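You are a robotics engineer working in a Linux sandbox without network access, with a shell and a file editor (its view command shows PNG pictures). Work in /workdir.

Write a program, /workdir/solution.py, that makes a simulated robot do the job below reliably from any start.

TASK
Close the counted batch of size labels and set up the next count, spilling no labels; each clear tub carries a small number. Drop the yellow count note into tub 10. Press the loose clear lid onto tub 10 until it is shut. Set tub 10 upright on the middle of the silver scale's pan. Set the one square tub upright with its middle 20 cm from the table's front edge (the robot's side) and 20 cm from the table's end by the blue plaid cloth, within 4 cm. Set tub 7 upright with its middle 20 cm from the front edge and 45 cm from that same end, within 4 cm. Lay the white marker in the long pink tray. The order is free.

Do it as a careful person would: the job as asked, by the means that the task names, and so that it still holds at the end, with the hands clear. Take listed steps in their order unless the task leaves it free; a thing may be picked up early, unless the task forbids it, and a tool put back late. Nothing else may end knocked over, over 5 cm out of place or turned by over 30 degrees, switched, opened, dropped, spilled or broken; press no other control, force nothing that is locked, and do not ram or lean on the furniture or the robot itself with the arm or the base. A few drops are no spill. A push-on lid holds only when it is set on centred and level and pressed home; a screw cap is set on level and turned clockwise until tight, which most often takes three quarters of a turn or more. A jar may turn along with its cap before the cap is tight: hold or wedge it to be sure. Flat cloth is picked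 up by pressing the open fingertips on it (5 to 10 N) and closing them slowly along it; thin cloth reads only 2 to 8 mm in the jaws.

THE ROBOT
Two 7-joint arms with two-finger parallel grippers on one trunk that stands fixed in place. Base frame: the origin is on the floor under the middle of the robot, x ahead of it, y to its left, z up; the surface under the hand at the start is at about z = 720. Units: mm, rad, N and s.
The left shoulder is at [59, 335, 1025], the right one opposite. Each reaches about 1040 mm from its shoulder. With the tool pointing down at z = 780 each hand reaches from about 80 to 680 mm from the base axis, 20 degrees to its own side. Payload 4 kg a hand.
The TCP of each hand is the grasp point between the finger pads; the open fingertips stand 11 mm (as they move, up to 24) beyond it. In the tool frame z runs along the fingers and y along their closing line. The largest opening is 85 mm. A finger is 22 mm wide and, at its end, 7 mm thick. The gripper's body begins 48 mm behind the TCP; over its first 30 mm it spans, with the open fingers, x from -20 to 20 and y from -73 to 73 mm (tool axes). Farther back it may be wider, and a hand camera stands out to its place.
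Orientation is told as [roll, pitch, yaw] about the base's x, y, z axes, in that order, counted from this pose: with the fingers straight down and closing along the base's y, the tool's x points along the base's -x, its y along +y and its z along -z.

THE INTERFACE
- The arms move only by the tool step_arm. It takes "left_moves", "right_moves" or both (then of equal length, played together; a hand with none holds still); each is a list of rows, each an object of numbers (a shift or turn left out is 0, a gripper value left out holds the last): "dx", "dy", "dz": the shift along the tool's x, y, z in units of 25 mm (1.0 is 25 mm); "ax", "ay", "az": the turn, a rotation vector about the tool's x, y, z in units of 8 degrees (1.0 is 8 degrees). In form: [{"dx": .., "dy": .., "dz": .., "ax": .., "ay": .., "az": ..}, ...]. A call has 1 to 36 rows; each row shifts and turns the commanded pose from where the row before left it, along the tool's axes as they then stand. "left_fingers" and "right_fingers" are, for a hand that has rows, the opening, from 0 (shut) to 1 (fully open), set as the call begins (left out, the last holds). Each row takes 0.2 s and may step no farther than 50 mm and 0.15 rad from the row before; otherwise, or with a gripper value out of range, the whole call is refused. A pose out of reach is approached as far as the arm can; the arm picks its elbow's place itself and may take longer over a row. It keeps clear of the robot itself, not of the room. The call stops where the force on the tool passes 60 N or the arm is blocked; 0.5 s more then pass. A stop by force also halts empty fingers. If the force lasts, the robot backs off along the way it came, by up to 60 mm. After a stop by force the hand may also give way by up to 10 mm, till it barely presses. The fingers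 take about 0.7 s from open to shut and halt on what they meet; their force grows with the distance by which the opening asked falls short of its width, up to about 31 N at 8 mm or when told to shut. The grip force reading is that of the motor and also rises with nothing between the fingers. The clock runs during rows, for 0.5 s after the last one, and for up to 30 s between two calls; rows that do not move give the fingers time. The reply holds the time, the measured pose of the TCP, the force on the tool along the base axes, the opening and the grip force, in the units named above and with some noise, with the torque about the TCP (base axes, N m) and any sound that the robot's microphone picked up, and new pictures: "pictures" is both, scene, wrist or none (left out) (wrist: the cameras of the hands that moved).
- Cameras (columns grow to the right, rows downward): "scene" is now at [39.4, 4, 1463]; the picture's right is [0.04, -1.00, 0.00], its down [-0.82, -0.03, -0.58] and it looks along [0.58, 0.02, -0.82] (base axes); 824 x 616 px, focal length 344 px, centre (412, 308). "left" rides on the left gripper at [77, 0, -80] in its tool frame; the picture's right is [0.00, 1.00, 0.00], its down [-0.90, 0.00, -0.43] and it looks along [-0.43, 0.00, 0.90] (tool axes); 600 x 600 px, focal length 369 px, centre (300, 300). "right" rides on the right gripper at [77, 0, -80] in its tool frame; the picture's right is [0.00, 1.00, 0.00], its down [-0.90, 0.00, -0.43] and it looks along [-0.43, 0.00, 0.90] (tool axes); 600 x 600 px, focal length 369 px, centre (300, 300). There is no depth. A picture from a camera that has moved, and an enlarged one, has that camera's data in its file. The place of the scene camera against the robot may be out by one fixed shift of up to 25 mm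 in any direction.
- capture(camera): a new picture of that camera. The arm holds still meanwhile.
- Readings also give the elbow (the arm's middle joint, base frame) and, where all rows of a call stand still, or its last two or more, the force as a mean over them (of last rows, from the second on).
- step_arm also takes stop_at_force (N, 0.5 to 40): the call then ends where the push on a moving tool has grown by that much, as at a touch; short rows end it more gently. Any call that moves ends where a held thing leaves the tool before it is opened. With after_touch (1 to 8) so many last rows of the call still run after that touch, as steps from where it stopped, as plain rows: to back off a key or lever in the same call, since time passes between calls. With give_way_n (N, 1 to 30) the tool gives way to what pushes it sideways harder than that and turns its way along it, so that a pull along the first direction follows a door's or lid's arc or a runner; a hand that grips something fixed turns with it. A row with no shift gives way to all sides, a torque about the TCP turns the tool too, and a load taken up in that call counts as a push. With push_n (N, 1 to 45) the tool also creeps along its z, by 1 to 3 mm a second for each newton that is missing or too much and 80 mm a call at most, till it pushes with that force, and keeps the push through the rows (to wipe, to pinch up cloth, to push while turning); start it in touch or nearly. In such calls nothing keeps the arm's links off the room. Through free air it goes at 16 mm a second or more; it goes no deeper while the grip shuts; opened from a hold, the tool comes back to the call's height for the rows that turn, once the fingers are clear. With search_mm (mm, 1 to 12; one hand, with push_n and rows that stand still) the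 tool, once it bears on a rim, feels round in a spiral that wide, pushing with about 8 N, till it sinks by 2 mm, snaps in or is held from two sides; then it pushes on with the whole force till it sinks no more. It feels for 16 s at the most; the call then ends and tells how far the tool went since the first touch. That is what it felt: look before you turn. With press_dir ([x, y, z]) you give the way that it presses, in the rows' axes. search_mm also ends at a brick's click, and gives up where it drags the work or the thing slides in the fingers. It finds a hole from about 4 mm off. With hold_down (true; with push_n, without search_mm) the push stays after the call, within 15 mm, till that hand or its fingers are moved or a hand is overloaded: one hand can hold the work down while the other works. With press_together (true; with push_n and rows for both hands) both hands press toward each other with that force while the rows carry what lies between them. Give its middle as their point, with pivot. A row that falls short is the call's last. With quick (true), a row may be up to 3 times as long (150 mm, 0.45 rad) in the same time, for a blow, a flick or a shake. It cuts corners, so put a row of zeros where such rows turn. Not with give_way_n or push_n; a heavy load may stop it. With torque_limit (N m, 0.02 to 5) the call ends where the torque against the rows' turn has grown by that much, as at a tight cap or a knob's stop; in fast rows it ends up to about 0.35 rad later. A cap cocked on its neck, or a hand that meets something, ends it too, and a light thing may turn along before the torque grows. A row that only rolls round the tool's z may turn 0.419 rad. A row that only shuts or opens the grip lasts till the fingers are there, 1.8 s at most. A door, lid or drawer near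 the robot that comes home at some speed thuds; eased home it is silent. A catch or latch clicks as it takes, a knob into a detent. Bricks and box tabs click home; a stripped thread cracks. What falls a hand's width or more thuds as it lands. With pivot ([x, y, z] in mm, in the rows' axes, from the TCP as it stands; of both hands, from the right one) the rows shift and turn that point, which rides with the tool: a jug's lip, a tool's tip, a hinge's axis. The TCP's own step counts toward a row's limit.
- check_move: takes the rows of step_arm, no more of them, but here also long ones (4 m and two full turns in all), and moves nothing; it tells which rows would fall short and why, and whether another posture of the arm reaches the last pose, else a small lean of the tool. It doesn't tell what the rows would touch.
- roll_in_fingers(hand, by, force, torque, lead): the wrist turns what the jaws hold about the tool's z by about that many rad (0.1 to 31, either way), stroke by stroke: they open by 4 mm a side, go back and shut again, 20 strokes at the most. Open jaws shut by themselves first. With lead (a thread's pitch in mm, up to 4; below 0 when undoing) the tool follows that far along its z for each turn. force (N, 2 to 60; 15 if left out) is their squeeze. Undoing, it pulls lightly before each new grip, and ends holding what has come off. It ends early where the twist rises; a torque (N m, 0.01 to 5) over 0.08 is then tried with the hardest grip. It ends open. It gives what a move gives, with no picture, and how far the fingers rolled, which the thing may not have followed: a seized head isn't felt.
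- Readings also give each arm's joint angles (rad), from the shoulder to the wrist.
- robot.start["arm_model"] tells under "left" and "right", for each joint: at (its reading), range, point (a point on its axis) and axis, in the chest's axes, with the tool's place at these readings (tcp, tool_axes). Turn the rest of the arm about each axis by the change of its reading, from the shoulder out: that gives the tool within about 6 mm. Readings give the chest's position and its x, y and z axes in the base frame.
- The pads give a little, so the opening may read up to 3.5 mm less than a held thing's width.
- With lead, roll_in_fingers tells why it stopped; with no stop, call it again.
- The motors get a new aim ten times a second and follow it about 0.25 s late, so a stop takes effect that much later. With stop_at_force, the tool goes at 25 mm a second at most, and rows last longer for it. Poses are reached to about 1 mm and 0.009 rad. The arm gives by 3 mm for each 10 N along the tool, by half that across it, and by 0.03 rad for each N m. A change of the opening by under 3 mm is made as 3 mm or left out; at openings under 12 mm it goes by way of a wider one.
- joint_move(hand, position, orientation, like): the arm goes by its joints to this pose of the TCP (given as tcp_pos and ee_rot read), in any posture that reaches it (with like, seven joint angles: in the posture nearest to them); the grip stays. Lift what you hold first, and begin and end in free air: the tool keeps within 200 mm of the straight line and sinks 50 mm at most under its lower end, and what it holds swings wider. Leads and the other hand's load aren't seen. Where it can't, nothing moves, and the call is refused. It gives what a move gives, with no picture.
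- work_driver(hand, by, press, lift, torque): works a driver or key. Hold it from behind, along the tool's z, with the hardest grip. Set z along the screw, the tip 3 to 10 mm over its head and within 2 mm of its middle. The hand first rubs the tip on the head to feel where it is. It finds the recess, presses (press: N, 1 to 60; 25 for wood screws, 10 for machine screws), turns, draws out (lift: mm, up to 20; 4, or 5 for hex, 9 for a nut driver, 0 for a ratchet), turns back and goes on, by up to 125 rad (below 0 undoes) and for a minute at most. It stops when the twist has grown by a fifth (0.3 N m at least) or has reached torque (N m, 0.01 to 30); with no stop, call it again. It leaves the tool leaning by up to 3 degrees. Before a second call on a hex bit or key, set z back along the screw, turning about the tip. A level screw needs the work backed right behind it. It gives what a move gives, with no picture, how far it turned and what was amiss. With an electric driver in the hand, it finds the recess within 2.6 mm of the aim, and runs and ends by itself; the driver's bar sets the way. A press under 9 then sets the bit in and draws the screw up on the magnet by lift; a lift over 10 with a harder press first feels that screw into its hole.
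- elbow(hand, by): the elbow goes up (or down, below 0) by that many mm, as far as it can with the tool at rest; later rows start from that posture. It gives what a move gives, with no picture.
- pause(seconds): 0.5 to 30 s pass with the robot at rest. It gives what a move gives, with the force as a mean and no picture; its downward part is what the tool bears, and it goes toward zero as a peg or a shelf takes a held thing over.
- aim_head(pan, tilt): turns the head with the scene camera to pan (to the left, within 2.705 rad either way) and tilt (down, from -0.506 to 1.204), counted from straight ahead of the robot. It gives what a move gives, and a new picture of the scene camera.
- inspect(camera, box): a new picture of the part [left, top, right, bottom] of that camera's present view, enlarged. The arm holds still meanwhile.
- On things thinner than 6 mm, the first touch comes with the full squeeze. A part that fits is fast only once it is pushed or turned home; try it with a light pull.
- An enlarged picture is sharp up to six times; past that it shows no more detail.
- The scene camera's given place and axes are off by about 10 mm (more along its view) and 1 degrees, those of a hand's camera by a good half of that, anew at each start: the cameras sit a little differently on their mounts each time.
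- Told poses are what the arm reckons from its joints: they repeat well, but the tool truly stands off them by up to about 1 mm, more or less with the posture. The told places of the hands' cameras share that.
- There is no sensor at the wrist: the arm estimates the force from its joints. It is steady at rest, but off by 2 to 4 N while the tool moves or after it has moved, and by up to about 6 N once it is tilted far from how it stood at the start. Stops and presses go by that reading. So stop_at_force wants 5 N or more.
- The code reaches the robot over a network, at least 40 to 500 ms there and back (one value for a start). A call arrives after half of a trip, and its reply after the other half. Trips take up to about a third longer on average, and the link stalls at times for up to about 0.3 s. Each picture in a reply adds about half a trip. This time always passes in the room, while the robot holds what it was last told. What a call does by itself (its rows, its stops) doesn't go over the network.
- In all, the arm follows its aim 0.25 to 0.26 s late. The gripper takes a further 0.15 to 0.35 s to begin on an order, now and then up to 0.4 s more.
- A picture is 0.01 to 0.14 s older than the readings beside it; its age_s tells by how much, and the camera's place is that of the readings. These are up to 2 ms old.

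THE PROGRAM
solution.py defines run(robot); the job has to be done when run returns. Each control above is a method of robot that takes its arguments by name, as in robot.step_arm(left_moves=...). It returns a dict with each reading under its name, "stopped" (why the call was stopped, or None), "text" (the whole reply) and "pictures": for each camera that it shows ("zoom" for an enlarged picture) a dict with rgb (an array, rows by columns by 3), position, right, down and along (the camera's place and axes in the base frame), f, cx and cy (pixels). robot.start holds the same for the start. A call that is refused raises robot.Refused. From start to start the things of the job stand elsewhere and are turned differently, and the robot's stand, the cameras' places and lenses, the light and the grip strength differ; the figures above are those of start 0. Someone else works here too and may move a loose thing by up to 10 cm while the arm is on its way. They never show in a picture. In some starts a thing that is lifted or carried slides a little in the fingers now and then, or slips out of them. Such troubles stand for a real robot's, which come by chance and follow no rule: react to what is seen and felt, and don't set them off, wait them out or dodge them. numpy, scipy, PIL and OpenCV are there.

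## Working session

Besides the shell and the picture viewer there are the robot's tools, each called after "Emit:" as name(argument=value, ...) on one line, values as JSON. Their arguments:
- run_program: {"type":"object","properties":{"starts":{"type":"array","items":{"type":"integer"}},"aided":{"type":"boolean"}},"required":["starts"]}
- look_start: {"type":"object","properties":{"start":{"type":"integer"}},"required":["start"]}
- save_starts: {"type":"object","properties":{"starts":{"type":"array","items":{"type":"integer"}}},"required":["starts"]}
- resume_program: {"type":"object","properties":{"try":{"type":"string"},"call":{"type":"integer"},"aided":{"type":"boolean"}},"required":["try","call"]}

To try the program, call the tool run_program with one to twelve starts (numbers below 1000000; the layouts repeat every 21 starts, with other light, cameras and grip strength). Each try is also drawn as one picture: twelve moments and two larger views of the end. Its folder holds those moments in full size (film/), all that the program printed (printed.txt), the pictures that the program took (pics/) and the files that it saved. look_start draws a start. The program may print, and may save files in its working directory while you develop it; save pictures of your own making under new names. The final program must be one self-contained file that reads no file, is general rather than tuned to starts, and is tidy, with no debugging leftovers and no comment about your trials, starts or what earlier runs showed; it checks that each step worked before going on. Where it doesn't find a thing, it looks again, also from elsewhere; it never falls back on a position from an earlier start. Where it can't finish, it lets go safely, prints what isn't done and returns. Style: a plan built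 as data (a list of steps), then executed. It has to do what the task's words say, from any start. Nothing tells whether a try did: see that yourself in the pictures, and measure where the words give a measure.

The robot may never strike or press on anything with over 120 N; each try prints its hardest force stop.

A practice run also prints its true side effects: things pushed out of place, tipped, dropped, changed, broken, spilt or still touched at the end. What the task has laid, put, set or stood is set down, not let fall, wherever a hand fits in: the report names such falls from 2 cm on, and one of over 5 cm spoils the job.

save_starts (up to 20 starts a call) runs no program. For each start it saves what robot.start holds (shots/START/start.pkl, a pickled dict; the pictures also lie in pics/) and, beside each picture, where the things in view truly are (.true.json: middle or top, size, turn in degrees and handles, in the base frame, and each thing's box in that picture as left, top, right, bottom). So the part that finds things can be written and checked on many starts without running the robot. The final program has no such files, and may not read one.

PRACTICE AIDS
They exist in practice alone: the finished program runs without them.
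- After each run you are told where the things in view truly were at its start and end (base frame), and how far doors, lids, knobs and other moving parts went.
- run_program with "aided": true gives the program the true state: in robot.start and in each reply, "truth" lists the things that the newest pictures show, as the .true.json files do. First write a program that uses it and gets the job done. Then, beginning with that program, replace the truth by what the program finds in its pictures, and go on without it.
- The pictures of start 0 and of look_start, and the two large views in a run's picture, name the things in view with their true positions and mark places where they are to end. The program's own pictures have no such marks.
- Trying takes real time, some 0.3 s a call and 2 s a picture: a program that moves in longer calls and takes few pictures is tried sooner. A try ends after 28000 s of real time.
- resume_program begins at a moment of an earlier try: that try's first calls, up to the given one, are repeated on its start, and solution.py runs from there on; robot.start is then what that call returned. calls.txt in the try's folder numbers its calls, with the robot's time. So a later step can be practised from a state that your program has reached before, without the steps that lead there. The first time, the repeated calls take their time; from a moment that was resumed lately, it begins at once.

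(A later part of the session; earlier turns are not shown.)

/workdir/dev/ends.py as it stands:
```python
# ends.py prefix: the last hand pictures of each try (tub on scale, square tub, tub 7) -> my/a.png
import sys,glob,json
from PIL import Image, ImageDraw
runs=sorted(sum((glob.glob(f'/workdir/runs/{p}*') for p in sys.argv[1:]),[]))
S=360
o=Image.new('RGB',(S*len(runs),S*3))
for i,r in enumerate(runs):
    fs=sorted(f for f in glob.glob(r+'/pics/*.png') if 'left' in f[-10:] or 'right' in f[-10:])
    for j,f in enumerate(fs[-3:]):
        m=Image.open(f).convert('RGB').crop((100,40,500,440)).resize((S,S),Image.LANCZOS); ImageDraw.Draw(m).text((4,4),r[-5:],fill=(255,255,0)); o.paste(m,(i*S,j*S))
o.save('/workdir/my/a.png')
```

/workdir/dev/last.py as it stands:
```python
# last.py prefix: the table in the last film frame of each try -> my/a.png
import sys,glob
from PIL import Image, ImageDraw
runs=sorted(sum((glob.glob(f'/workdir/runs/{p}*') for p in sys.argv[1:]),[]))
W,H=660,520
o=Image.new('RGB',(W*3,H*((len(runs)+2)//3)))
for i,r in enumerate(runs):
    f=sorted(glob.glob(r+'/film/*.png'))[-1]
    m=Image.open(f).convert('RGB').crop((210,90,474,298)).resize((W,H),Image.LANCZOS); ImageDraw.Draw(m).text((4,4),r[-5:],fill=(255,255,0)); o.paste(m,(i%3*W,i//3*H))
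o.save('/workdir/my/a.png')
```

View /workdir/my/a.png

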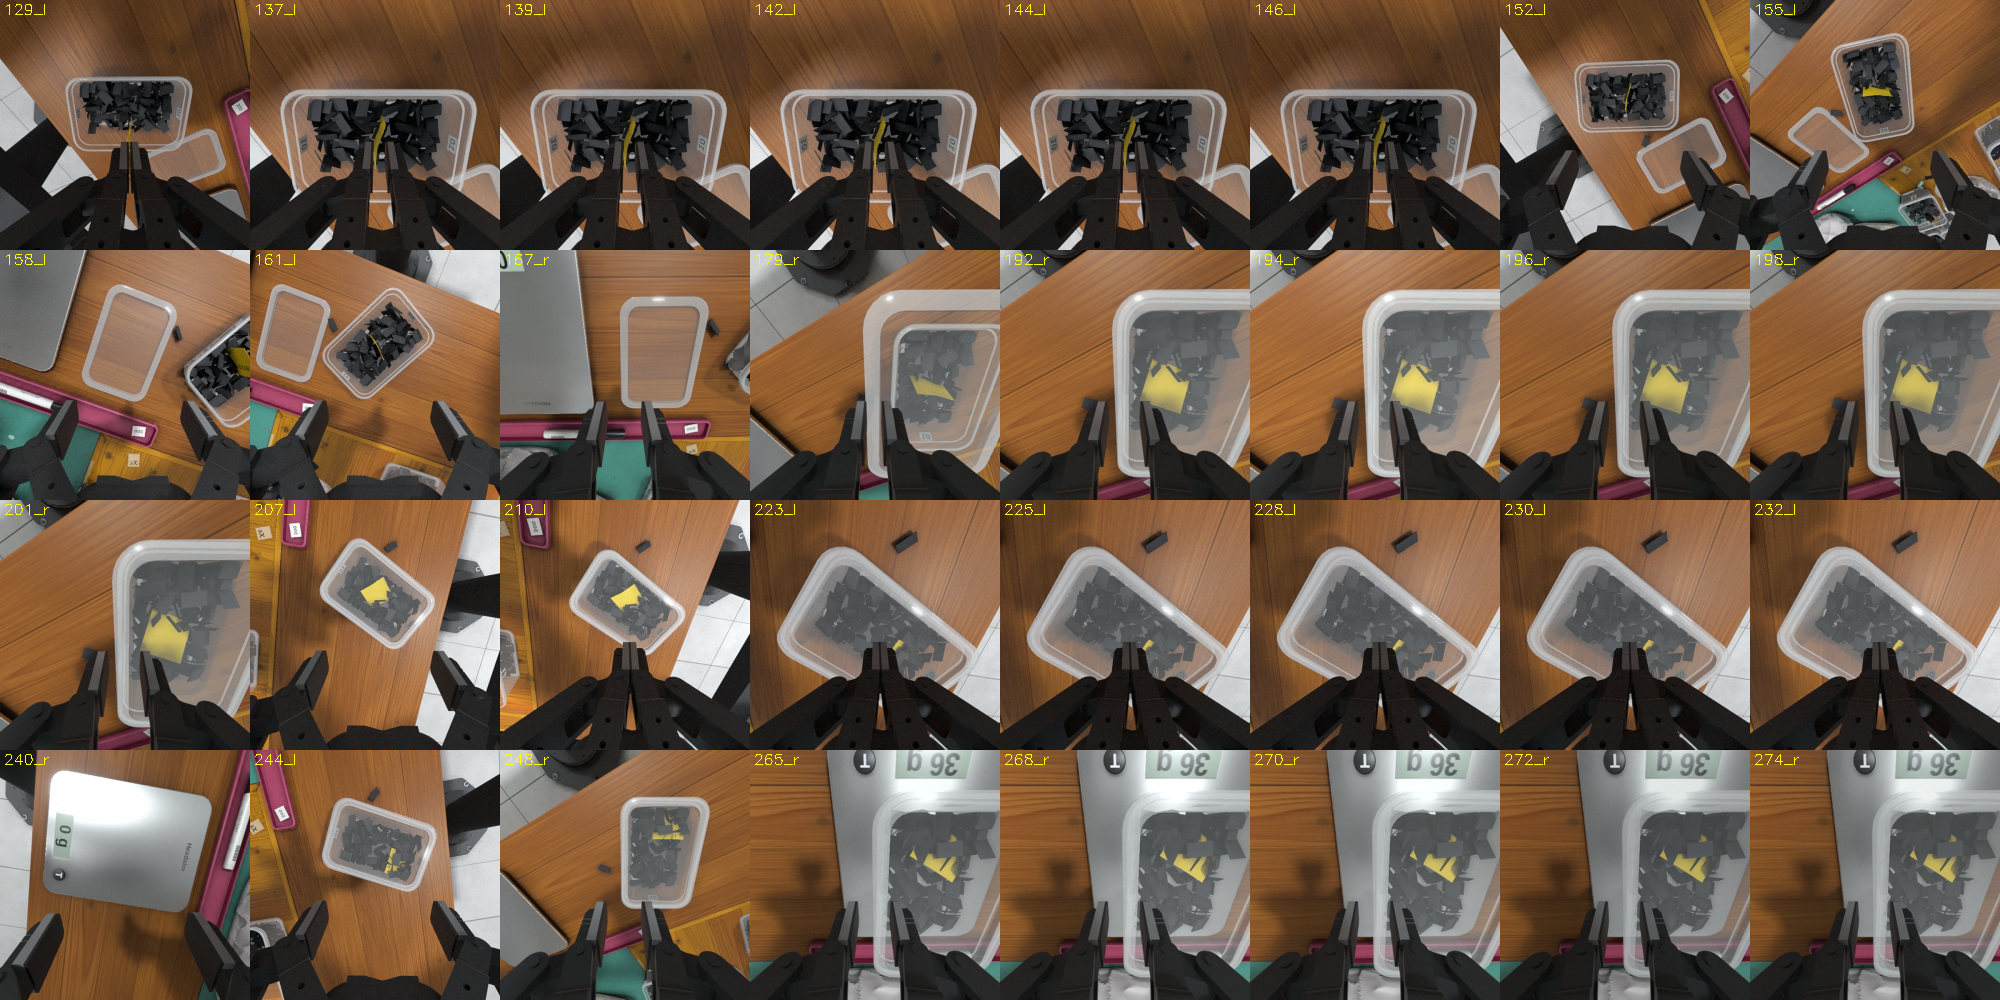

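Emit:
run_program(starts=[168000,168004,168008,168010,168014,168017], aided=false)

```text
start 168000: the program ran to its end; ended at 563 s after 301 calls; force stops 0; side effects: none; picture: runs/121_start168000/film.png
truly, at the start (base frame, mm): count note middle [490.0, 260.0, 721.0], its own corners [[461.0, 273.0, 722.0], [476.0, 232.0, 722.0], [519.0, 247.0, 720.0], [504.0, 288.0, 720.0]], 100% lying open; number 10 tub middle [490.0, 40.0, 749.0], turned -90.0 degrees; kitchen scale pan top [438.0, -300.0, 738.0], turned -90.0 degrees; marker pen middle [684.0, 8.0, 727.0], turned -37.0 degrees; pen tray top [575.0, -299.0, 724.0], turned 92.0 degrees; number 7 tub middle [778.0, -84.0, 742.0], turned -101.0 degrees; square number 8 tub middle [700.0, 206.0, 756.0], turned -90.0 degrees; tub lid middle [450.0, -120.0, 723.0], turned -90.0 degrees; long pink tray middle [575.0, -299.0, 725.0], turned 92.0 degrees; kitchen scale middle [420.0, -300.0, 729.0], turned -90.0 degrees; tape tag middle [633.0, -40.0, 721.0], turned -72.0 degrees; eraser middle [704.0, -38.0, 723.0], turned -57.0 degrees; stray blank label middle [702.0, -8.0, 721.0], its own corners [[690.0, -15.0, 721.0], [702.0, -22.0, 721.0], [714.0, 0.0, 721.0], [701.0, 6.0, 721.0]], 100% lying open; kitchen scale tare button middle [334.0, -355.0, 739.0], slid to -0.0 (shut 0.0, open 2.0); filled mailing bag middle [670.0, -413.0, 765.0]; marker cap middle [718.0, 53.0, 728.0], turned -37.0 degrees
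truly, at the end (base frame, mm): count note middle [370.0, -282.0, 768.0], its own corners [[372.0, -307.0, 750.0], [365.0, -301.0, 793.0], [366.0, -256.0, 786.0], [372.0, -262.0, 743.0]], 24% lying open; number 10 tub middle [437.0, -300.0, 767.0], turned -89.0 degrees; kitchen scale pan top [438.0, -300.0, 738.0], turned -90.0 degrees; marker pen middle [571.0, -300.0, 731.0], turned 2.0 degrees; pen tray top [572.0, -299.0, 724.0], turned 92.0 degrees; number 7 tub middle [481.0, 51.0, 742.0], turned -101.0 degrees; square number 8 tub middle [482.0, 299.0, 756.0], turned -90.0 degrees; tub lid middle [437.0, -300.0, 795.0], turned -90.0 degrees; kitchen scale tare button middle [334.0, -355.0, 739.0], slid to -0.0 (shut 0.0, open 2.0); xxxl size label middle [464.0, 353.0, 729.0], its own corners [[452.0, 360.0, 729.0], [452.0, 346.0, 730.0], [476.0, 347.0, 728.0], [475.0, 361.0, 727.0]], 100% lying open; xxxl size label middle [450.0, 344.0, 727.0], its own corners [[463.0, 338.0, 728.0], [451.0, 330.0, 727.0], [438.0, 350.0, 726.0], [450.0, 358.0, 726.0]], 100% lying open; xxxl size label middle [482.0, 349.0, 730.0], its own corners [[494.0, 357.0, 729.0], [482.0, 363.0, 726.0], [471.0, 342.0, 730.0], [483.0, 336.0, 734.0]], 100% lying open; xxxl size label middle [459.0, 339.0, 730.0], its own corners [[473.0, 338.0, 730.0], [465.0, 327.0, 729.0], [446.0, 340.0, 731.0], [454.0, 352.0, 732.0]], 100% lying open; xxxl size label middle [430.0, 336.0, 727.0], its own corners [[435.0, 348.0, 725.0], [421.0, 346.0, 725.0], [425.0, 323.0, 727.0], [439.0, 325.0, 728.0]], 100% lying open; count slip middle [577.0, -481.0, 724.0], its own corners [[589.0, -489.0, 725.0], [583.0, -468.0, 725.0], [566.0, -473.0, 725.0], [572.0, -494.0, 725.0]], 100% lying open; xxxl size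 label middle [451.0, 341.0, 726.0], its own corners [[439.0, 348.0, 726.0], [439.0, 334.0, 726.0], [463.0, 333.0, 726.0], [463.0, 347.0, 726.0]], 100% lying open
truly, parts that move: kitchen scale tare button slides from 0 (shut) to 2 (open) mm: -0 at the start, -0 to -0 on the way, -0 at the end
All steps are done.

start 168004: the program ran to its end; ended at 635 s after 315 calls; force stops 0; side effects: none; picture: runs/121_start168004/film.png
truly, at the start (base frame, mm): count note middle [540.0, 210.0, 721.0], its own corners [[511.0, 223.0, 722.0], [526.0, 182.0, 722.0], [569.0, 197.0, 720.0], [554.0, 238.0, 720.0]], 100% lying open; number 10 tub middle [564.0, 5.0, 749.0], turned 91.0 degrees; kitchen scale pan top [488.0, -350.0, 738.0], turned -90.0 degrees; marker pen middle [734.0, -42.0, 727.0], turned -37.0 degrees; pen tray top [625.0, -285.0, 724.0], turned -90.0 degrees; number 7 tub middle [828.0, -134.0, 742.0], turned -101.0 degrees; square number 8 tub middle [750.0, 156.0, 756.0], turned -90.0 degrees; tub lid middle [500.0, -170.0, 723.0], turned -90.0 degrees; kitchen scale middle [470.0, -350.0, 729.0], turned -90.0 degrees; kitchen scale tare button middle [384.0, -405.0, 739.0], slid to -0.0 (shut 0.0, open 2.0); long pink tray middle [625.0, -285.0, 725.0], turned -90.0 degrees; count slip middle [626.0, -103.0, 724.0], its own corners [[615.0, -95.0, 725.0], [620.0, -116.0, 725.0], [638.0, -112.0, 725.0], [633.0, -90.0, 725.0]], 100% lying open; xxxl size label middle [692.0, 132.0, 728.0], its own corners [[698.0, 144.0, 730.0], [686.0, 143.0, 725.0], [685.0, 120.0, 726.0], [698.0, 120.0, 733.0]], 100% lying open; xxxl size label middle [698.0, 124.0, 729.0], its own corners [[694.0, 137.0, 727.0], [707.0, 135.0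, 731.0], [703.0, 111.0, 731.0], [690.0, 113.0, 728.0]], 100% lying open; xxxl size label middle [700.0, 164.0, 729.0], its own corners [[709.0, 174.0, 730.0], [695.0, 177.0, 729.0], [691.0, 153.0, 728.0], [704.0, 151.0, 730.0]], 100% lying open
truly, at the end (base frame, mm): count note middle [489.0, -337.0, 743.0], its own corners [[469.0, -362.0, 744.0], [513.0, -358.0, 744.0], [509.0, -312.0, 743.0], [465.0, -316.0, 743.0]], 100% lying open; number 10 tub middle [489.0, -351.0, 767.0], turned 90.0 degrees; kitchen scale pan top [488.0, -350.0, 738.0], turned -90.0 degrees; marker pen middle [627.0, -286.0, 731.0], turned 0.0 degrees; pen tray top [627.0, -285.0, 724.0], turned -90.0 degrees; number 7 tub middle [532.0, -1.0, 742.0], turned -102.0 degrees; square number 8 tub middle [535.0, 248.0, 756.0], turned -90.0 degrees; tub lid middle [489.0, -351.0, 795.0], turned -90.0 degrees; kitchen scale tare button middle [384.0, -405.0, 739.0], slid to -0.0 (shut 0.0, open 2.0); kitchen scale middle [470.0, -350.0, 729.0], turned -90.0 degrees; xxxl size label middle [499.0, 298.0, 728.0], its own corners [[489.0, 307.0, 726.0], [486.0, 294.0, 728.0], [509.0, 289.0, 729.0], [512.0, 303.0, 728.0]], 100% lying open; xxxl size label middle [517.0, 303.0, 729.0], its own corners [[504.0, 309.0, 729.0], [505.0, 295.0, 730.0], [529.0, 297.0, 728.0], [528.0, 311.0, 727.0]], 100% lying open; xxxl size label middle [482.0, 285.0, 727.0], its own corners [[487.0, 298.0, 725.0], [474.0, 296.0, 725.0], [477.0, 272.0, 727.0], [491.0, 275.0, 728.0]], 100% lying open; xxxl size label middle [512.0, 289.0, 730.0], its own corners [[526.0, 288.0, 730.0], [518.0, 276.0, 729.0], [499.0, 290.0, 731.0], [507.0, 302.0, 732.0]], 100% lying open; xxxl size label middle [489.0, 279.0, 730.0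], its own corners [[493.0, 266.0, 731.0], [502.0, 276.0, 732.0], [486.0, 293.0, 728.0], [476.0, 283.0, 728.0]], 100% lying open; xxxl size label middle [503.0, 290.0, 726.0], its own corners [[491.0, 297.0, 726.0], [491.0, 283.0, 726.0], [515.0, 283.0, 726.0], [515.0, 297.0, 726.0]], 100% lying open
truly, parts that move: kitchen scale tare button slides from 0 (shut) to 2 (open) mm: -0 at the start, -0 to -0 on the way, -0 at the end
All steps are done.

start 168008: the program ran to its end; ended at 618 s after 335 calls; force stops 0; side effects: none; picture: runs/121_start168008/film.png
truly, at the start (base frame, mm): count note middle [590.0, 310.0, 721.0], its own corners [[561.0, 323.0, 722.0], [576.0, 281.0, 722.0], [619.0, 297.0, 720.0], [604.0, 338.0, 720.0]], 100% lying open; number 10 tub middle [487.0, 70.0, 749.0], turned 99.0 degrees; kitchen scale pan top [538.0, -250.0, 738.0], turned -90.0 degrees; marker pen middle [784.0, 58.0, 727.0], turned -37.0 degrees; pen tray top [675.0, -185.0, 724.0], turned -90.0 degrees; number 7 tub middle [878.0, -34.0, 742.0], turned -101.0 degrees; work table top [765.0, -300.0, 720.0], turned -90.0 degrees; square number 8 tub middle [800.0, 256.0, 756.0], turned -90.0 degrees; tub lid middle [550.0, -70.0, 723.0], turned -90.0 degrees; kitchen scale middle [520.0, -250.0, 729.0], turned -90.0 degrees; long pink tray middle [675.0, -185.0, 725.0], turned -90.0 degrees; kitchen scale tare button middle [434.0, -305.0, 739.0], slid to -0.0 (shut 0.0, open 2.0); count slip middle [676.0, -3.0, 724.0], its own corners [[665.0, 5.0, 725.0], [670.0, -16.0, 725.0], [688.0, -12.0, 725.0], [683.0, 10.0, 725.0]], 100% lying open; tape tag middle [733.0, 10.0, 721.0], turned -72.0 degrees; xxxl size label middle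 [742.0, 232.0, 728.0], its own corners [[749.0, 244.0, 730.0], [736.0, 243.0, 725.0], [735.0, 220.0, 726.0], [748.0, 220.0, 733.0]], 100% lying open; xxxl size label middle [748.0, 224.0, 729.0], its own corners [[744.0, 237.0, 727.0], [757.0, 235.0, 731.0], [753.0, 211.0, 731.0], [740.0, 213.0, 728.0]], 100% lying open
truly, at the end (base frame, mm): count note middle [508.0, -272.0, 763.0], its own corners [[493.0, -255.0, 785.0], [484.0, -294.0, 765.0], [524.0, -290.0, 742.0], [532.0, -252.0, 762.0]], 87% lying open; number 10 tub middle [538.0, -252.0, 767.0], turned 90.0 degrees; kitchen scale pan top [538.0, -250.0, 738.0], turned -90.0 degrees; marker pen middle [677.0, -189.0, 731.0], turned 0.0 degrees; pen tray top [675.0, -185.0, 724.0], turned -90.0 degrees; number 7 tub middle [581.0, 101.0, 742.0], turned -101.0 degrees; work table top [765.0, -300.0, 720.0], turned -90.0 degrees; square number 8 tub middle [584.0, 347.0, 756.0], turned -91.0 degrees; xxxl size label middle [532.0, 384.0, 727.0], its own corners [[537.0, 397.0, 725.0], [524.0, 395.0, 725.0], [527.0, 371.0, 727.0], [541.0, 373.0, 728.0]], 100% lying open; xxxl size label middle [549.0, 397.0, 728.0], its own corners [[538.0, 406.0, 727.0], [535.0, 392.0, 728.0], [559.0, 388.0, 729.0], [562.0, 401.0, 728.0]], 100% lying open; xxxl size label middle [539.0, 378.0, 730.0], its own corners [[542.0, 364.0, 731.0], [552.0, 374.0, 732.0], [536.0, 391.0, 728.0], [526.0, 381.0, 728.0]], 100% lying open; xxxl size label middle [553.0, 393.0, 727.0], its own corners [[565.0, 386.0, 728.0], [553.0, 379.0, 727.0], [540.0, 399.0, 726.0], [552.0, 406.0, 726.0]], 100% lying open; xxxl size label middle [535.0, 374.0, 726.0], its own corners [[546.0, 366.0, 726.0], [534.0, 360.0, 728.0], [524.0, 381.0,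 725.0], [537.0, 387.0, 726.0]], 100% lying open; kitchen scale tare button middle [434.0, -305.0, 739.0], slid to -0.0 (shut 0.0, open 2.0); xxxl size label middle [567.0, 402.0, 729.0], its own corners [[554.0, 408.0, 730.0], [555.0, 394.0, 730.0], [579.0, 395.0, 728.0], [578.0, 409.0, 727.0]], 100% lying open; xxxl size label middle [553.0, 389.0, 726.0], its own corners [[541.0, 396.0, 726.0], [541.0, 382.0, 726.0], [565.0, 382.0, 726.0], [565.0, 396.0, 726.0]], 100% lying open
truly, parts that move: kitchen scale tare button slides from 0 (shut) to 2 (open) mm: -0 at the start, -0 to -0 on the way, -0 at the end
All steps are done.

start 168010: the program ran to its end; ended at 573 s after 325 calls; force stops 0; side effects: none; picture: runs/121_start168010/film.png
truly, at the start (base frame, mm): count note middle [490.0, 260.0, 721.0], its own corners [[461.0, 273.0, 722.0], [476.0, 232.0, 722.0], [519.0, 247.0, 720.0], [504.0, 288.0, 720.0]], 100% lying open; number 10 tub middle [390.0, 32.0, 749.0], turned -80.0 degrees; kitchen scale pan top [438.0, -300.0, 738.0], turned -90.0 degrees; marker pen middle [684.0, 8.0, 727.0], turned -37.0 degrees; pen tray top [575.0, -235.0, 724.0], turned -90.0 degrees; number 7 tub middle [778.0, -84.0, 742.0], turned -101.0 degrees; square number 8 tub middle [700.0, 206.0, 756.0], turned -90.0 degrees; tub lid middle [450.0, -120.0, 723.0], turned -90.0 degrees; long pink tray middle [575.0, -235.0, 725.0], turned -90.0 degrees; count slip middle [576.0, -53.0, 724.0], its own corners [[565.0, -45.0, 725.0], [570.0, -66.0, 725.0], [588.0, -62.0, 725.0], [583.0, -40.0, 725.0]], 100% lying open; tape tag middle [633.0, -40.0, 721.0], turned -72.0 degrees; kitchen scale middle [420.0, -300.0, 729.0], turned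 -90.0 degrees; eraser middle [704.0, -38.0, 723.0], turned -57.0 degrees; stray blank label middle [702.0, -8.0, 721.0], its own corners [[690.0, -15.0, 721.0], [702.0, -22.0, 721.0], [714.0, 0.0, 721.0], [701.0, 6.0, 721.0]], 100% lying open; filled mailing bag middle [670.0, -413.0, 765.0]; kitchen scale tare button middle [334.0, -355.0, 739.0], slid to -0.0 (shut 0.0, open 2.0)
truly, at the end (base frame, mm): count note middle [478.0, -315.0, 745.0], its own corners [[460.0, -341.0, 744.0], [503.0, -334.0, 749.0], [496.0, -289.0, 748.0], [453.0, -296.0, 742.0]], 100% lying open; number 10 tub middle [438.0, -302.0, 767.0], turned -90.0 degrees; kitchen scale pan top [438.0, -300.0, 738.0], turned -90.0 degrees; marker pen middle [574.0, -236.0, 731.0], turned 0.0 degrees; pen tray top [573.0, -235.0, 724.0], turned -90.0 degrees; number 7 tub middle [482.0, 51.0, 742.0], turned -101.0 degrees; square number 8 tub middle [483.0, 299.0, 756.0], turned -90.0 degrees; tub lid middle [437.0, -302.0, 796.0], turned -90.0 degrees; kitchen scale tare button middle [334.0, -355.0, 739.0], slid to -0.0 (shut 0.0, open 2.0); xxxl size label middle [466.0, 354.0, 729.0], its own corners [[453.0, 361.0, 729.0], [454.0, 347.0, 730.0], [478.0, 347.0, 728.0], [477.0, 361.0, 727.0]], 100% lying open; xxxl size label middle [448.0, 349.0, 728.0], its own corners [[437.0, 359.0, 726.0], [434.0, 345.0, 727.0], [458.0, 340.0, 729.0], [461.0, 354.0, 728.0]], 100% lying open; xxxl size label middle [461.0, 340.0, 730.0], its own corners [[475.0, 339.0, 730.0], [467.0, 328.0, 729.0], [447.0, 341.0, 731.0], [455.0, 353.0, 732.0]], 100% lying open; xxxl size label middle [484.0, 350.0, 730.0], its own corners [[496.0, 358.0, 729.0], [484.0, 363.0, 725.0], [473.0, 343.0, 730.0], [485.0, 337.0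, 734.0]], 100% lying open; xxxl size label middle [431.0, 336.0, 727.0], its own corners [[436.0, 349.0, 725.0], [422.0, 347.0, 725.0], [426.0, 323.0, 727.0], [440.0, 326.0, 728.0]], 100% lying open; xxxl size label middle [495.0, 355.0, 729.0], its own corners [[505.0, 364.0, 727.0], [508.0, 351.0, 732.0], [485.0, 345.0, 731.0], [482.0, 358.0, 725.0]], 100% lying open; xxxl size label middle [452.0, 341.0, 726.0], its own corners [[440.0, 348.0, 726.0], [440.0, 334.0, 726.0], [464.0, 334.0, 726.0], [464.0, 348.0, 726.0]], 100% lying open
truly, parts that move: kitchen scale tare button slides from 0 (shut) to 2 (open) mm: -0 at the start, -0 to -0 on the way, -0 at the end
All steps are done.

start 168014: the program ran to its end; ended at 602 s after 312 calls; force stops 0; side effects: none; picture: runs/121_start168014/film.png
truly, at the start (base frame, mm): count note middle [540.0, 260.0, 721.0], its own corners [[511.0, 273.0, 722.0], [526.0, 232.0, 722.0], [569.0, 247.0, 720.0], [554.0, 288.0, 720.0]], 100% lying open; number 10 tub middle [472.0, 47.0, 749.0], turned -92.0 degrees; kitchen scale pan top [488.0, -300.0, 738.0], turned -90.0 degrees; marker pen middle [734.0, 8.0, 727.0], turned -37.0 degrees; pen tray top [625.0, -235.0, 724.0], turned -90.0 degrees; number 7 tub middle [828.0, -84.0, 742.0], turned -101.0 degrees; square number 8 tub middle [750.0, 206.0, 756.0], turned -90.0 degrees; tub lid middle [500.0, -120.0, 723.0], turned -90.0 degrees; long pink tray middle [625.0, -235.0, 725.0], turned -90.0 degrees; count slip middle [626.0, -53.0, 724.0], its own corners [[615.0, -45.0, 725.0], [620.0, -66.0, 725.0], [638.0, -62.0, 725.0], [633.0, -40.0, 725.0]], 100% lying open; kitchen scale middle [470.0, -300.0, 729.0], turned -90.0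 degrees; tape tag middle [683.0, -40.0, 721.0], turned -72.0 degrees; kitchen scale tare button middle [384.0, -355.0, 739.0], slid to -0.0 (shut 0.0, open 2.0); eraser middle [754.0, -38.0, 723.0], turned -57.0 degrees; stray blank label middle [752.0, -8.0, 721.0], its own corners [[740.0, -15.0, 721.0], [752.0, -22.0, 721.0], [764.0, -1.0, 721.0], [751.0, 6.0, 721.0]], 100% lying open; filled mailing bag middle [720.0, -413.0, 765.0]
truly, at the end (base frame, mm): number 10 tub middle [487.0, -301.0, 767.0], turned -89.0 degrees; marker pen middle [624.0, -235.0, 731.0], turned 0.0 degrees; pen tray top [624.0, -235.0, 724.0], turned -90.0 degrees; number 7 tub middle [530.0, 52.0, 742.0], turned -101.0 degrees; square number 8 tub middle [533.0, 298.0, 756.0], turned -90.0 degrees; tub lid middle [487.0, -301.0, 795.0], turned -90.0 degrees; kitchen scale tare button middle [384.0, -355.0, 739.0], slid to -0.0 (shut 0.0, open 2.0); xxxl size label middle [497.0, 348.0, 728.0], its own corners [[487.0, 358.0, 726.0], [484.0, 344.0, 727.0], [507.0, 339.0, 729.0], [510.0, 352.0, 728.0]], 100% lying open; xxxl size label middle [515.0, 353.0, 729.0], its own corners [[503.0, 359.0, 729.0], [503.0, 345.0, 730.0], [527.0, 346.0, 728.0], [527.0, 360.0, 727.0]], 100% lying open; xxxl size label middle [480.0, 335.0, 727.0], its own corners [[485.0, 348.0, 725.0], [472.0, 345.0, 725.0], [475.0, 322.0, 727.0], [489.0, 324.0, 728.0]], 100% lying open; xxxl size label middle [501.0, 344.0, 727.0], its own corners [[513.0, 337.0, 728.0], [501.0, 330.0, 727.0], [489.0, 350.0, 726.0], [501.0, 357.0, 726.0]], 100% lying open; xxxl size label middle [487.0, 329.0, 730.0], its own corners [[491.0, 316.0, 731.0], [500.0, 326.0, 732.0], [483.0, 342.0, 728.0], [473.0, 332.0, 728.0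]], 100% lying open; xxxl size label middle [511.0, 338.0, 730.0], its own corners [[524.0, 337.0, 730.0], [516.0, 326.0, 729.0], [497.0, 340.0, 731.0], [505.0, 351.0, 732.0]], 100% lying open; xxxl size label middle [502.0, 340.0, 726.0], its own corners [[490.0, 347.0, 726.0], [489.0, 333.0, 726.0], [513.0, 333.0, 726.0], [514.0, 346.0, 726.0]], 100% lying open; xxxl size label middle [534.0, 349.0, 730.0], its own corners [[545.0, 358.0, 728.0], [532.0, 362.0, 725.0], [523.0, 340.0, 731.0], [536.0, 336.0, 734.0]], 100% lying open; xxxl size label middle [496.0, 326.0, 729.0], its own corners [[506.0, 315.0, 729.0], [510.0, 329.0, 730.0], [487.0, 336.0, 728.0], [483.0, 322.0, 729.0]], 100% lying open
truly, parts that move: kitchen scale tare button slides from 0 (shut) to 2 (open) mm: -0 at the start, -0 to -0 on the way, -0 at the end
All steps are done.

start 168017: the program ran to its end; ended at 737 s after 323 calls; force stops 0; side effects: none; picture: runs/121_start168017/film.png
truly, at the start (base frame, mm): count note middle [490.0, 310.0, 721.0], its own corners [[461.0, 323.0, 722.0], [476.0, 282.0, 722.0], [519.0, 297.0, 720.0], [504.0, 338.0, 720.0]], 100% lying open; number 10 tub middle [440.0, 94.0, 749.0], turned -5.0 degrees; kitchen scale pan top [438.0, -250.0, 738.0], turned -90.0 degrees; marker pen middle [684.0, 58.0, 727.0], turned -37.0 degrees; pen tray top [575.0, -185.0, 724.0], turned -90.0 degrees; number 7 tub middle [778.0, -34.0, 742.0], turned -101.0 degrees; square number 8 tub middle [700.0, 256.0, 756.0], turned -90.0 degrees; xxxl size label middle [648.0, 293.0, 727.0], its own corners [[653.0, 306.0, 725.0], [639.0, 304.0, 725.0], [642.0, 280.0, 727.0], [656.0, 282.0, 728.0]], 100% lying open; xxxl size label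 middle [655.0, 286.0, 730.0], its own corners [[659.0, 272.0, 731.0], [668.0, 282.0, 733.0], [652.0, 299.0, 728.0], [642.0, 289.0, 728.0]], 100% lying open; xxxl size label middle [650.0, 282.0, 726.0], its own corners [[662.0, 274.0, 726.0], [649.0, 269.0, 728.0], [639.0, 290.0, 725.0], [652.0, 296.0, 726.0]], 100% lying open; xxxl size label middle [664.0, 306.0, 728.0], its own corners [[653.0, 315.0, 727.0], [651.0, 301.0, 728.0], [674.0, 297.0, 729.0], [677.0, 310.0, 728.0]], 100% lying open; xxxl size label middle [650.0, 264.0, 729.0], its own corners [[659.0, 274.0, 730.0], [645.0, 277.0, 729.0], [641.0, 253.0, 728.0], [654.0, 251.0, 730.0]], 100% lying open; xxxl size label middle [663.0, 284.0, 729.0], its own corners [[672.0, 273.0, 729.0], [677.0, 287.0, 730.0], [654.0, 294.0, 728.0], [650.0, 280.0, 729.0]], 100% lying open; xxxl size label middle [657.0, 258.0, 731.0], its own corners [[649.0, 247.0, 732.0], [643.0, 259.0, 732.0], [665.0, 269.0, 730.0], [671.0, 256.0, 730.0]], 100% lying open; xxxl size label middle [666.0, 282.0, 729.0], its own corners [[654.0, 276.0, 729.0], [665.0, 268.0, 729.0], [679.0, 287.0, 728.0], [668.0, 295.0, 729.0]], 100% lying open; xxxl size label middle [676.0, 297.0, 730.0], its own corners [[690.0, 296.0, 730.0], [682.0, 284.0, 729.0], [662.0, 298.0, 731.0], [671.0, 310.0, 732.0]], 100% lying open
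truly, at the end (base frame, mm): count note middle [446.0, -244.0, 743.0], its own corners [[459.0, -215.0, 744.0], [418.0, -230.0, 744.0], [434.0, -273.0, 742.0], [475.0, -258.0, 742.0]], 100% lying open; number 10 tub middle [436.0, -249.0, 767.0], turned -1.0 degrees; kitchen scale pan top [438.0, -250.0, 738.0], turned -90.0 degrees; marker pen middle [572.0, -188.0, 731.0], turned 0.0 degrees; pen tray top [572.0, -185.0, 724.0], turned -90.0 degrees; number 7 tub middle [481.0, 100.0, 742.0], turned -101.0 degrees; square number 8 tub middle [484.0, 349.0, 756.0], turned -90.0 degrees; xxxl size label middle [448.0, 398.0, 728.0], its own corners [[437.0, 407.0, 727.0], [435.0, 394.0, 728.0], [458.0, 389.0, 729.0], [461.0, 403.0, 728.0]], 100% lying open; xxxl size label middle [465.0, 403.0, 729.0], its own corners [[453.0, 409.0, 729.0], [454.0, 395.0, 730.0], [478.0, 397.0, 728.0], [477.0, 411.0, 727.0]], 100% lying open; xxxl size label middle [452.0, 394.0, 727.0], its own corners [[464.0, 388.0, 728.0], [452.0, 380.0, 727.0], [439.0, 400.0, 726.0], [451.0, 408.0, 726.0]], 100% lying open; xxxl size label middle [461.0, 389.0, 730.0], its own corners [[475.0, 388.0, 730.0], [467.0, 377.0, 729.0], [447.0, 390.0, 731.0], [455.0, 402.0, 732.0]], 100% lying open; xxxl size label middle [431.0, 385.0, 727.0], its own corners [[437.0, 398.0, 725.0], [423.0, 396.0, 725.0], [426.0, 372.0, 727.0], [440.0, 374.0, 728.0]], 100% lying open; xxxl size label middle [438.0, 379.0, 730.0], its own corners [[442.0, 366.0, 731.0], [452.0, 376.0, 732.0], [435.0, 392.0, 728.0], [425.0, 382.0, 728.0]], 100% lying open; xxxl size label middle [484.0, 400.0, 730.0], its own corners [[495.0, 408.0, 728.0], [483.0, 413.0, 725.0], [473.0, 391.0, 731.0], [486.0, 387.0, 734.0]], 100%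 lying open; xxxl size label middle [452.0, 390.0, 726.0], its own corners [[440.0, 397.0, 726.0], [440.0, 383.0, 726.0], [464.0, 383.0, 726.0], [464.0, 397.0, 726.0]], 100% lying open; xxxl size label middle [471.0, 392.0, 727.0], its own corners [[468.0, 378.0, 728.0], [481.0, 382.0, 727.0], [475.0, 405.0, 727.0], [462.0, 402.0, 728.0]], 100% lying open
truly, parts that move: kitchen scale tare button slides from 0 (shut) to 2 (open) mm: -0 at the start, -0 to -0 on the way, -0 at the end
set the square tub in its place: the square tub is no longer where it was
All steps are done.
```

```bash
cd /workdir; python3 dev/last.py 121 2>/dev/null; cp my/a.png my/c.png; python3 dev/ends.py 121 2>/dev/null
```

```text
(no output)
```

View /workdir/my/a.png

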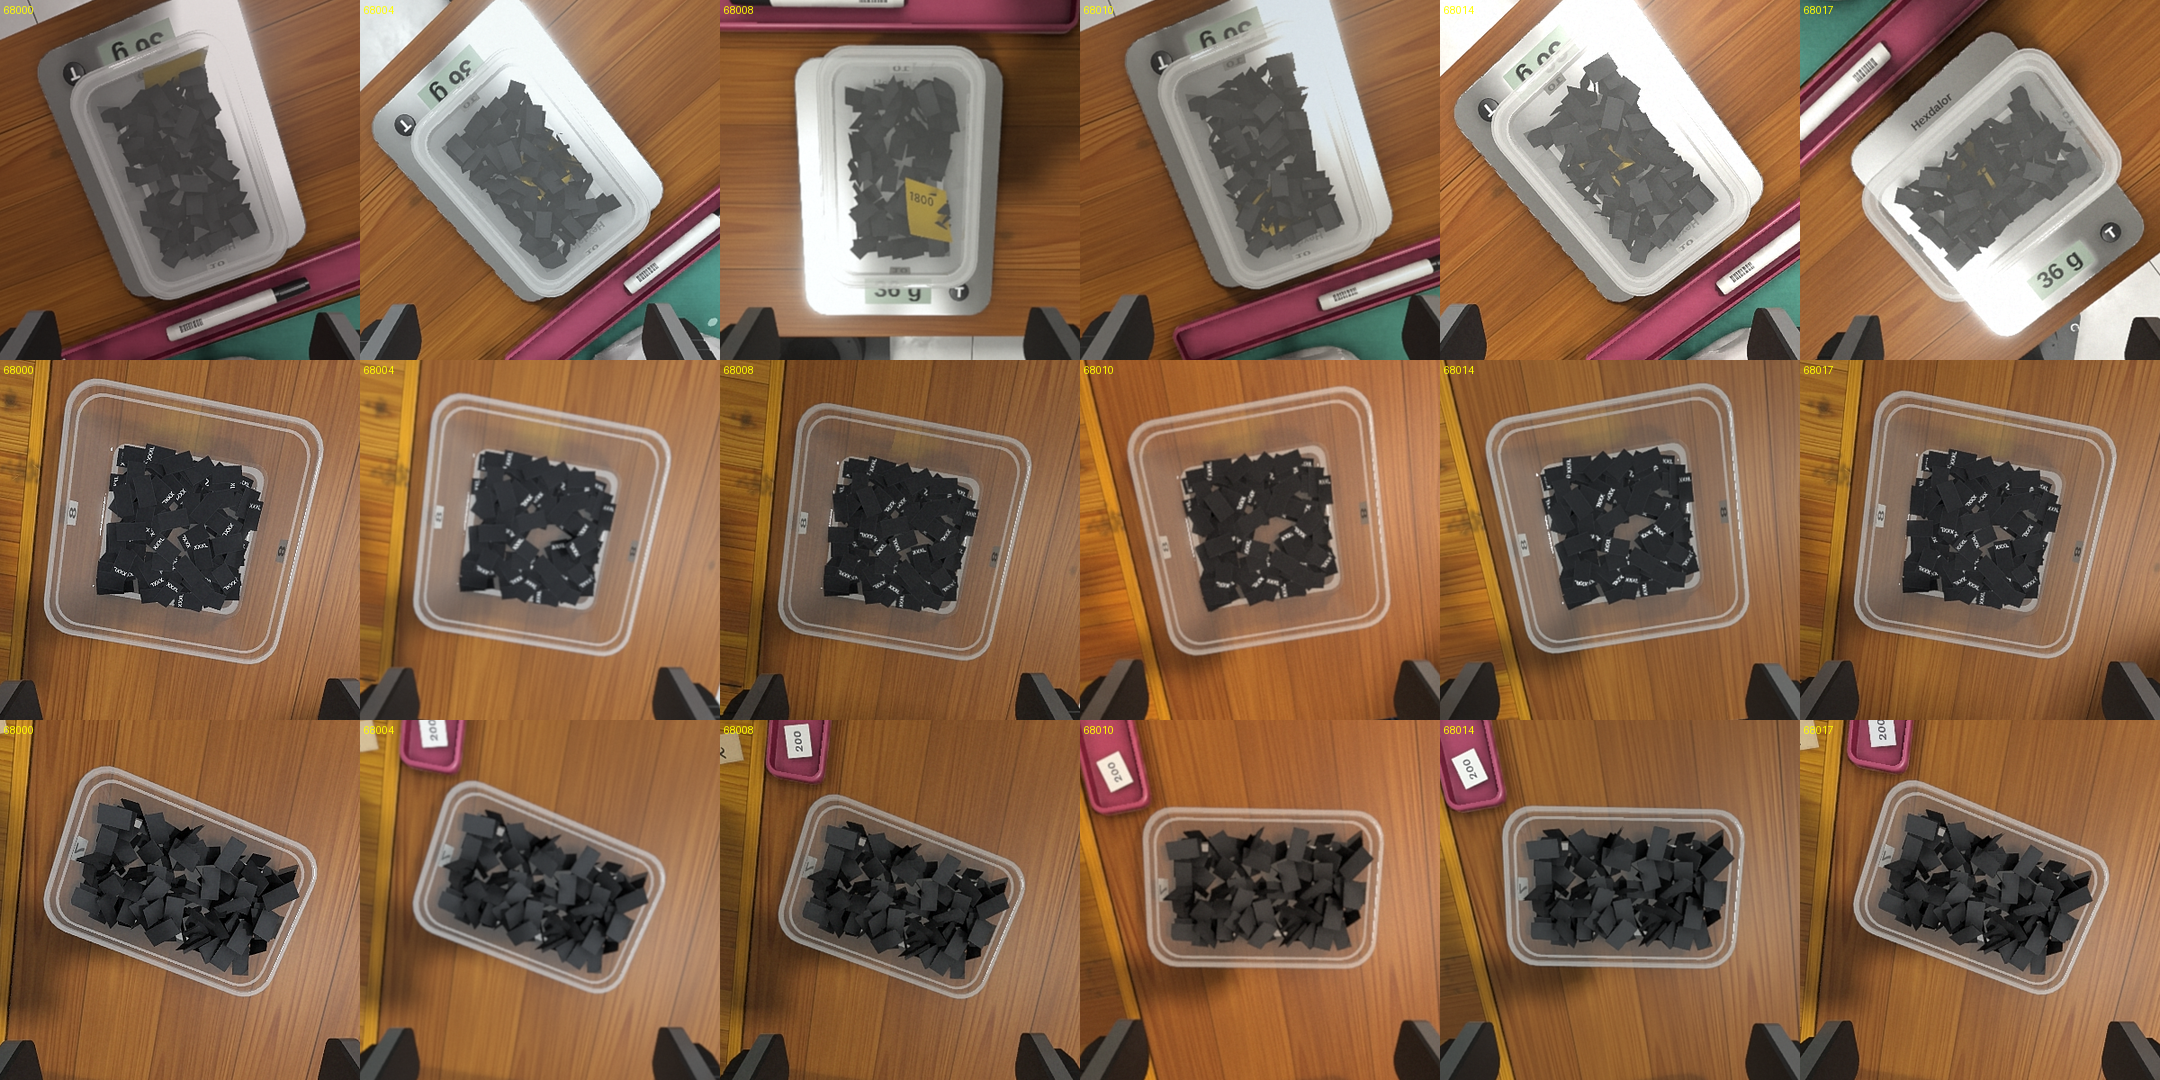

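View /workdir/my/c.png

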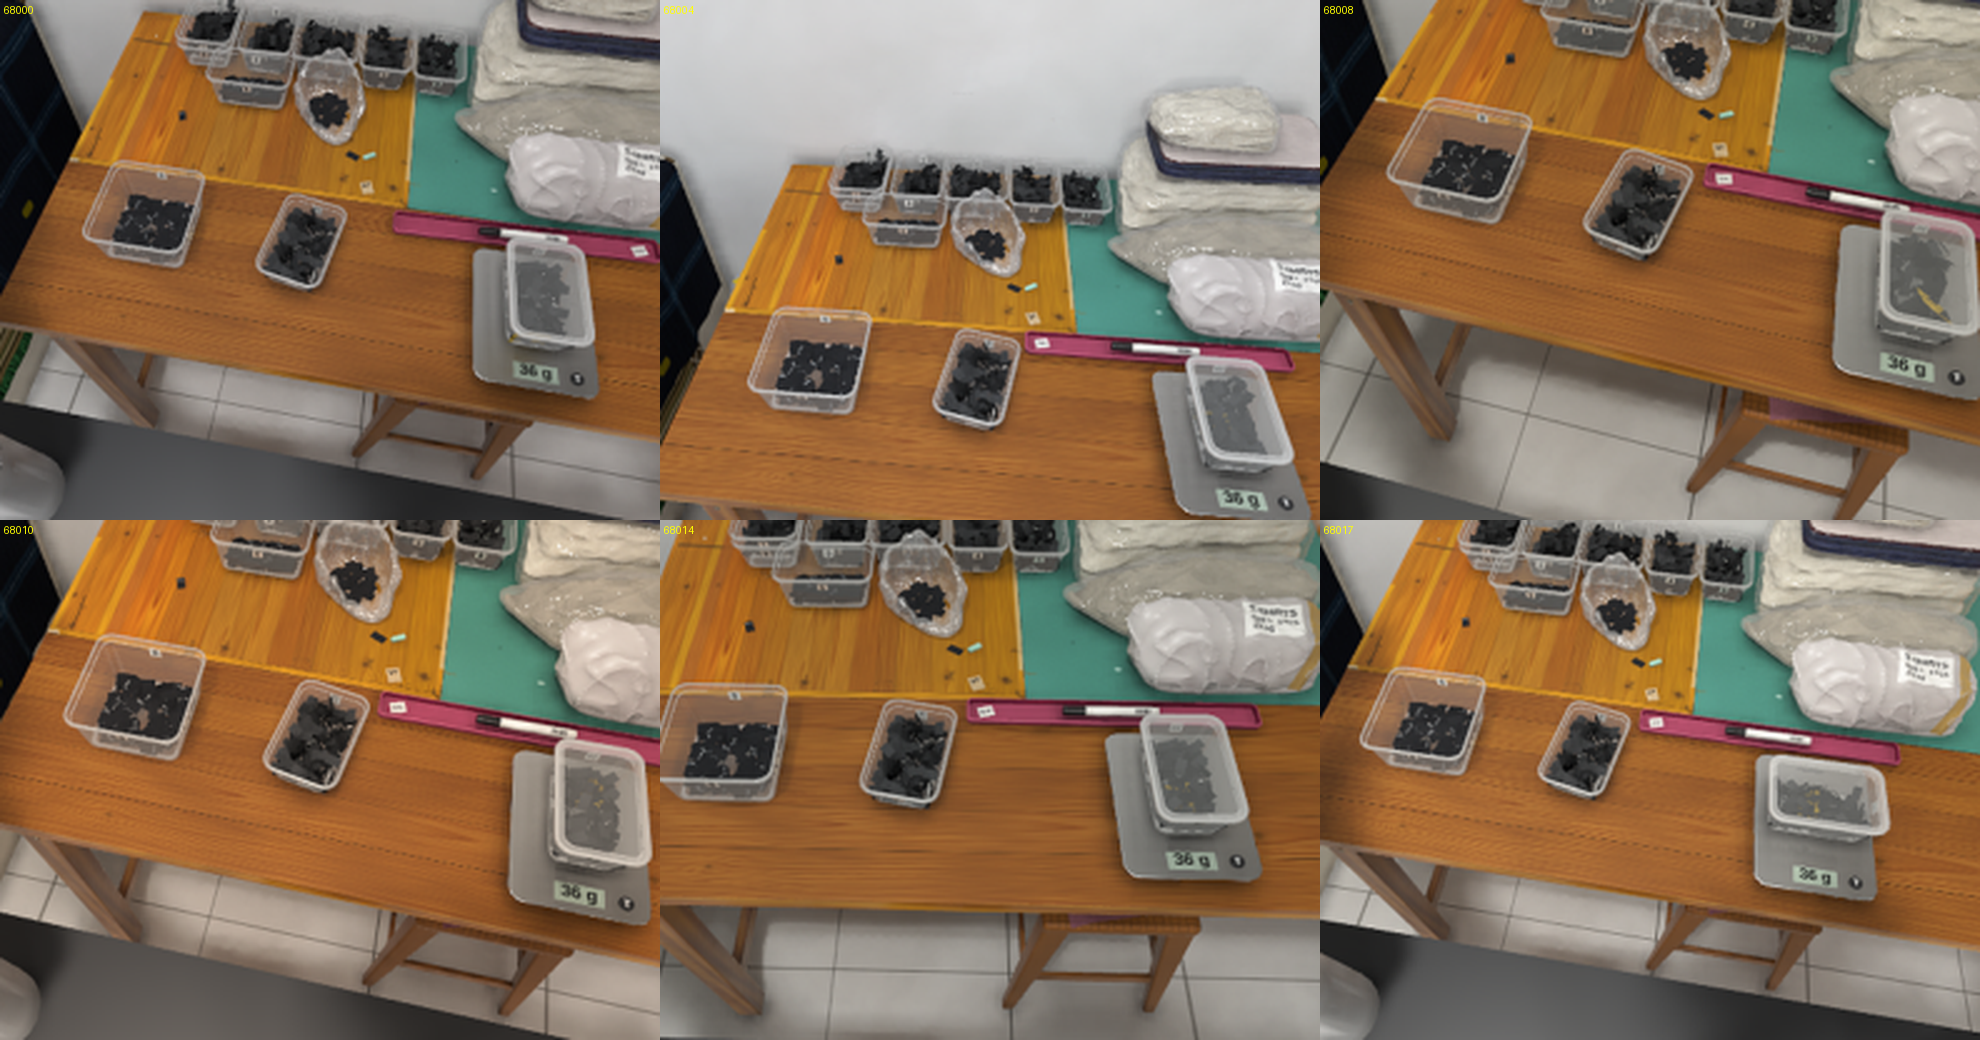

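```bash
cd /workdir; cmp solution.py dev/final_v8.py && cmp solution.py runs/121_start168017/solution.py && echo same; python3 dev/loose.py 121 2>/dev/null; sed -n 1,30p solution.py; grep -nE "open\(|imread|imwrite|pickle|truth|np\.load|np\.save|TODO|debug" solution.py; awk 'length>100' solution.py | wc -l; python3 -m pyflakes solution.py 2>&1 | head; grep -hv "All steps" runs/12[01]_*/printed.txt
```

```text
same
6 runs 3 blobs
"""Closes the counted batch of size labels in tub 10 and sets up the next count.

The hand cameras survey the table, which also calibrates them, and things are found by their
outlines. The job is the list PLAN at the end of this file: each of its steps has a check that
looks whether its aim holds, and an act that is repeated until it does. Units: mm, degrees, N.
"""
import math
from dataclasses import dataclass, replace
from functools import cache
from itertools import combinations, product

import cv2
import numpy as np
from scipy.optimize import least_squares
from scipy.spatial.distance import cdist
from scipy.spatial.transform import Rotation

X, Y, Z = np.eye(3)
TABLE_Z = 720.0
WORK_MIDDLE, WORK_REACH = np.array([620.0, 0.0, TABLE_Z]), (360, 600)
TRAVEL_Z = 900.0            # the TCP crosses the table at this height or above
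TIP = 24.3                  # nearly shut fingertips stand this far beyond the TCP
OPEN = 85.0
FINGERS_DOWN = np.diag([-1.0, 1.0, -1.0])


class Trouble(Exception):
    """A step did not go as meant; the text says what was seen or felt."""


0
python3.13: No module named pyflakes
set the square tub in its place: the square tub is no longer where it was
```

View /workdir/my/a.png

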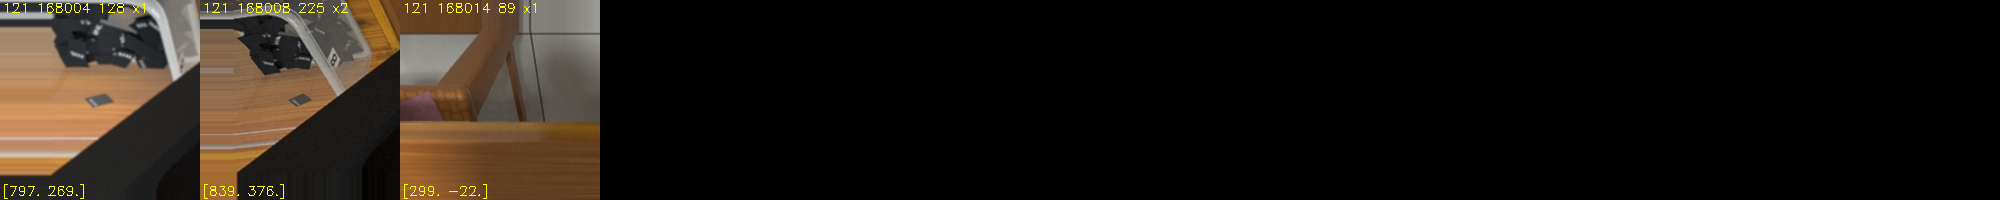

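View /workdir/my/b.png

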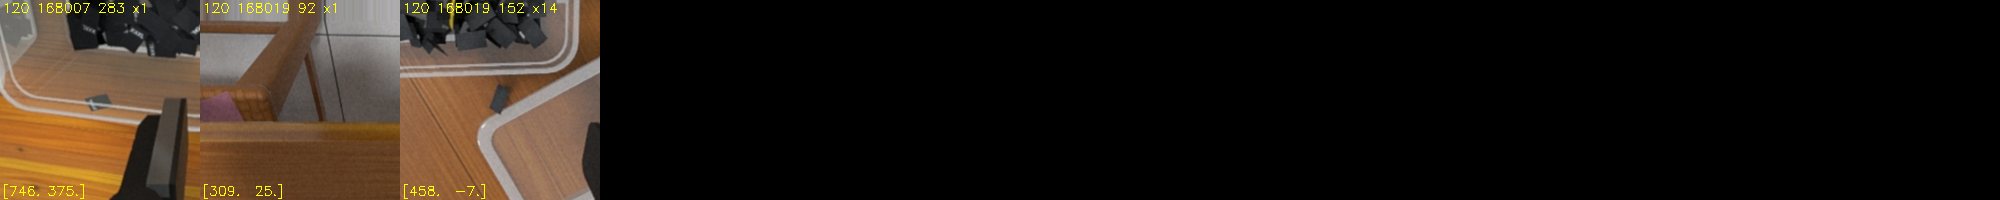

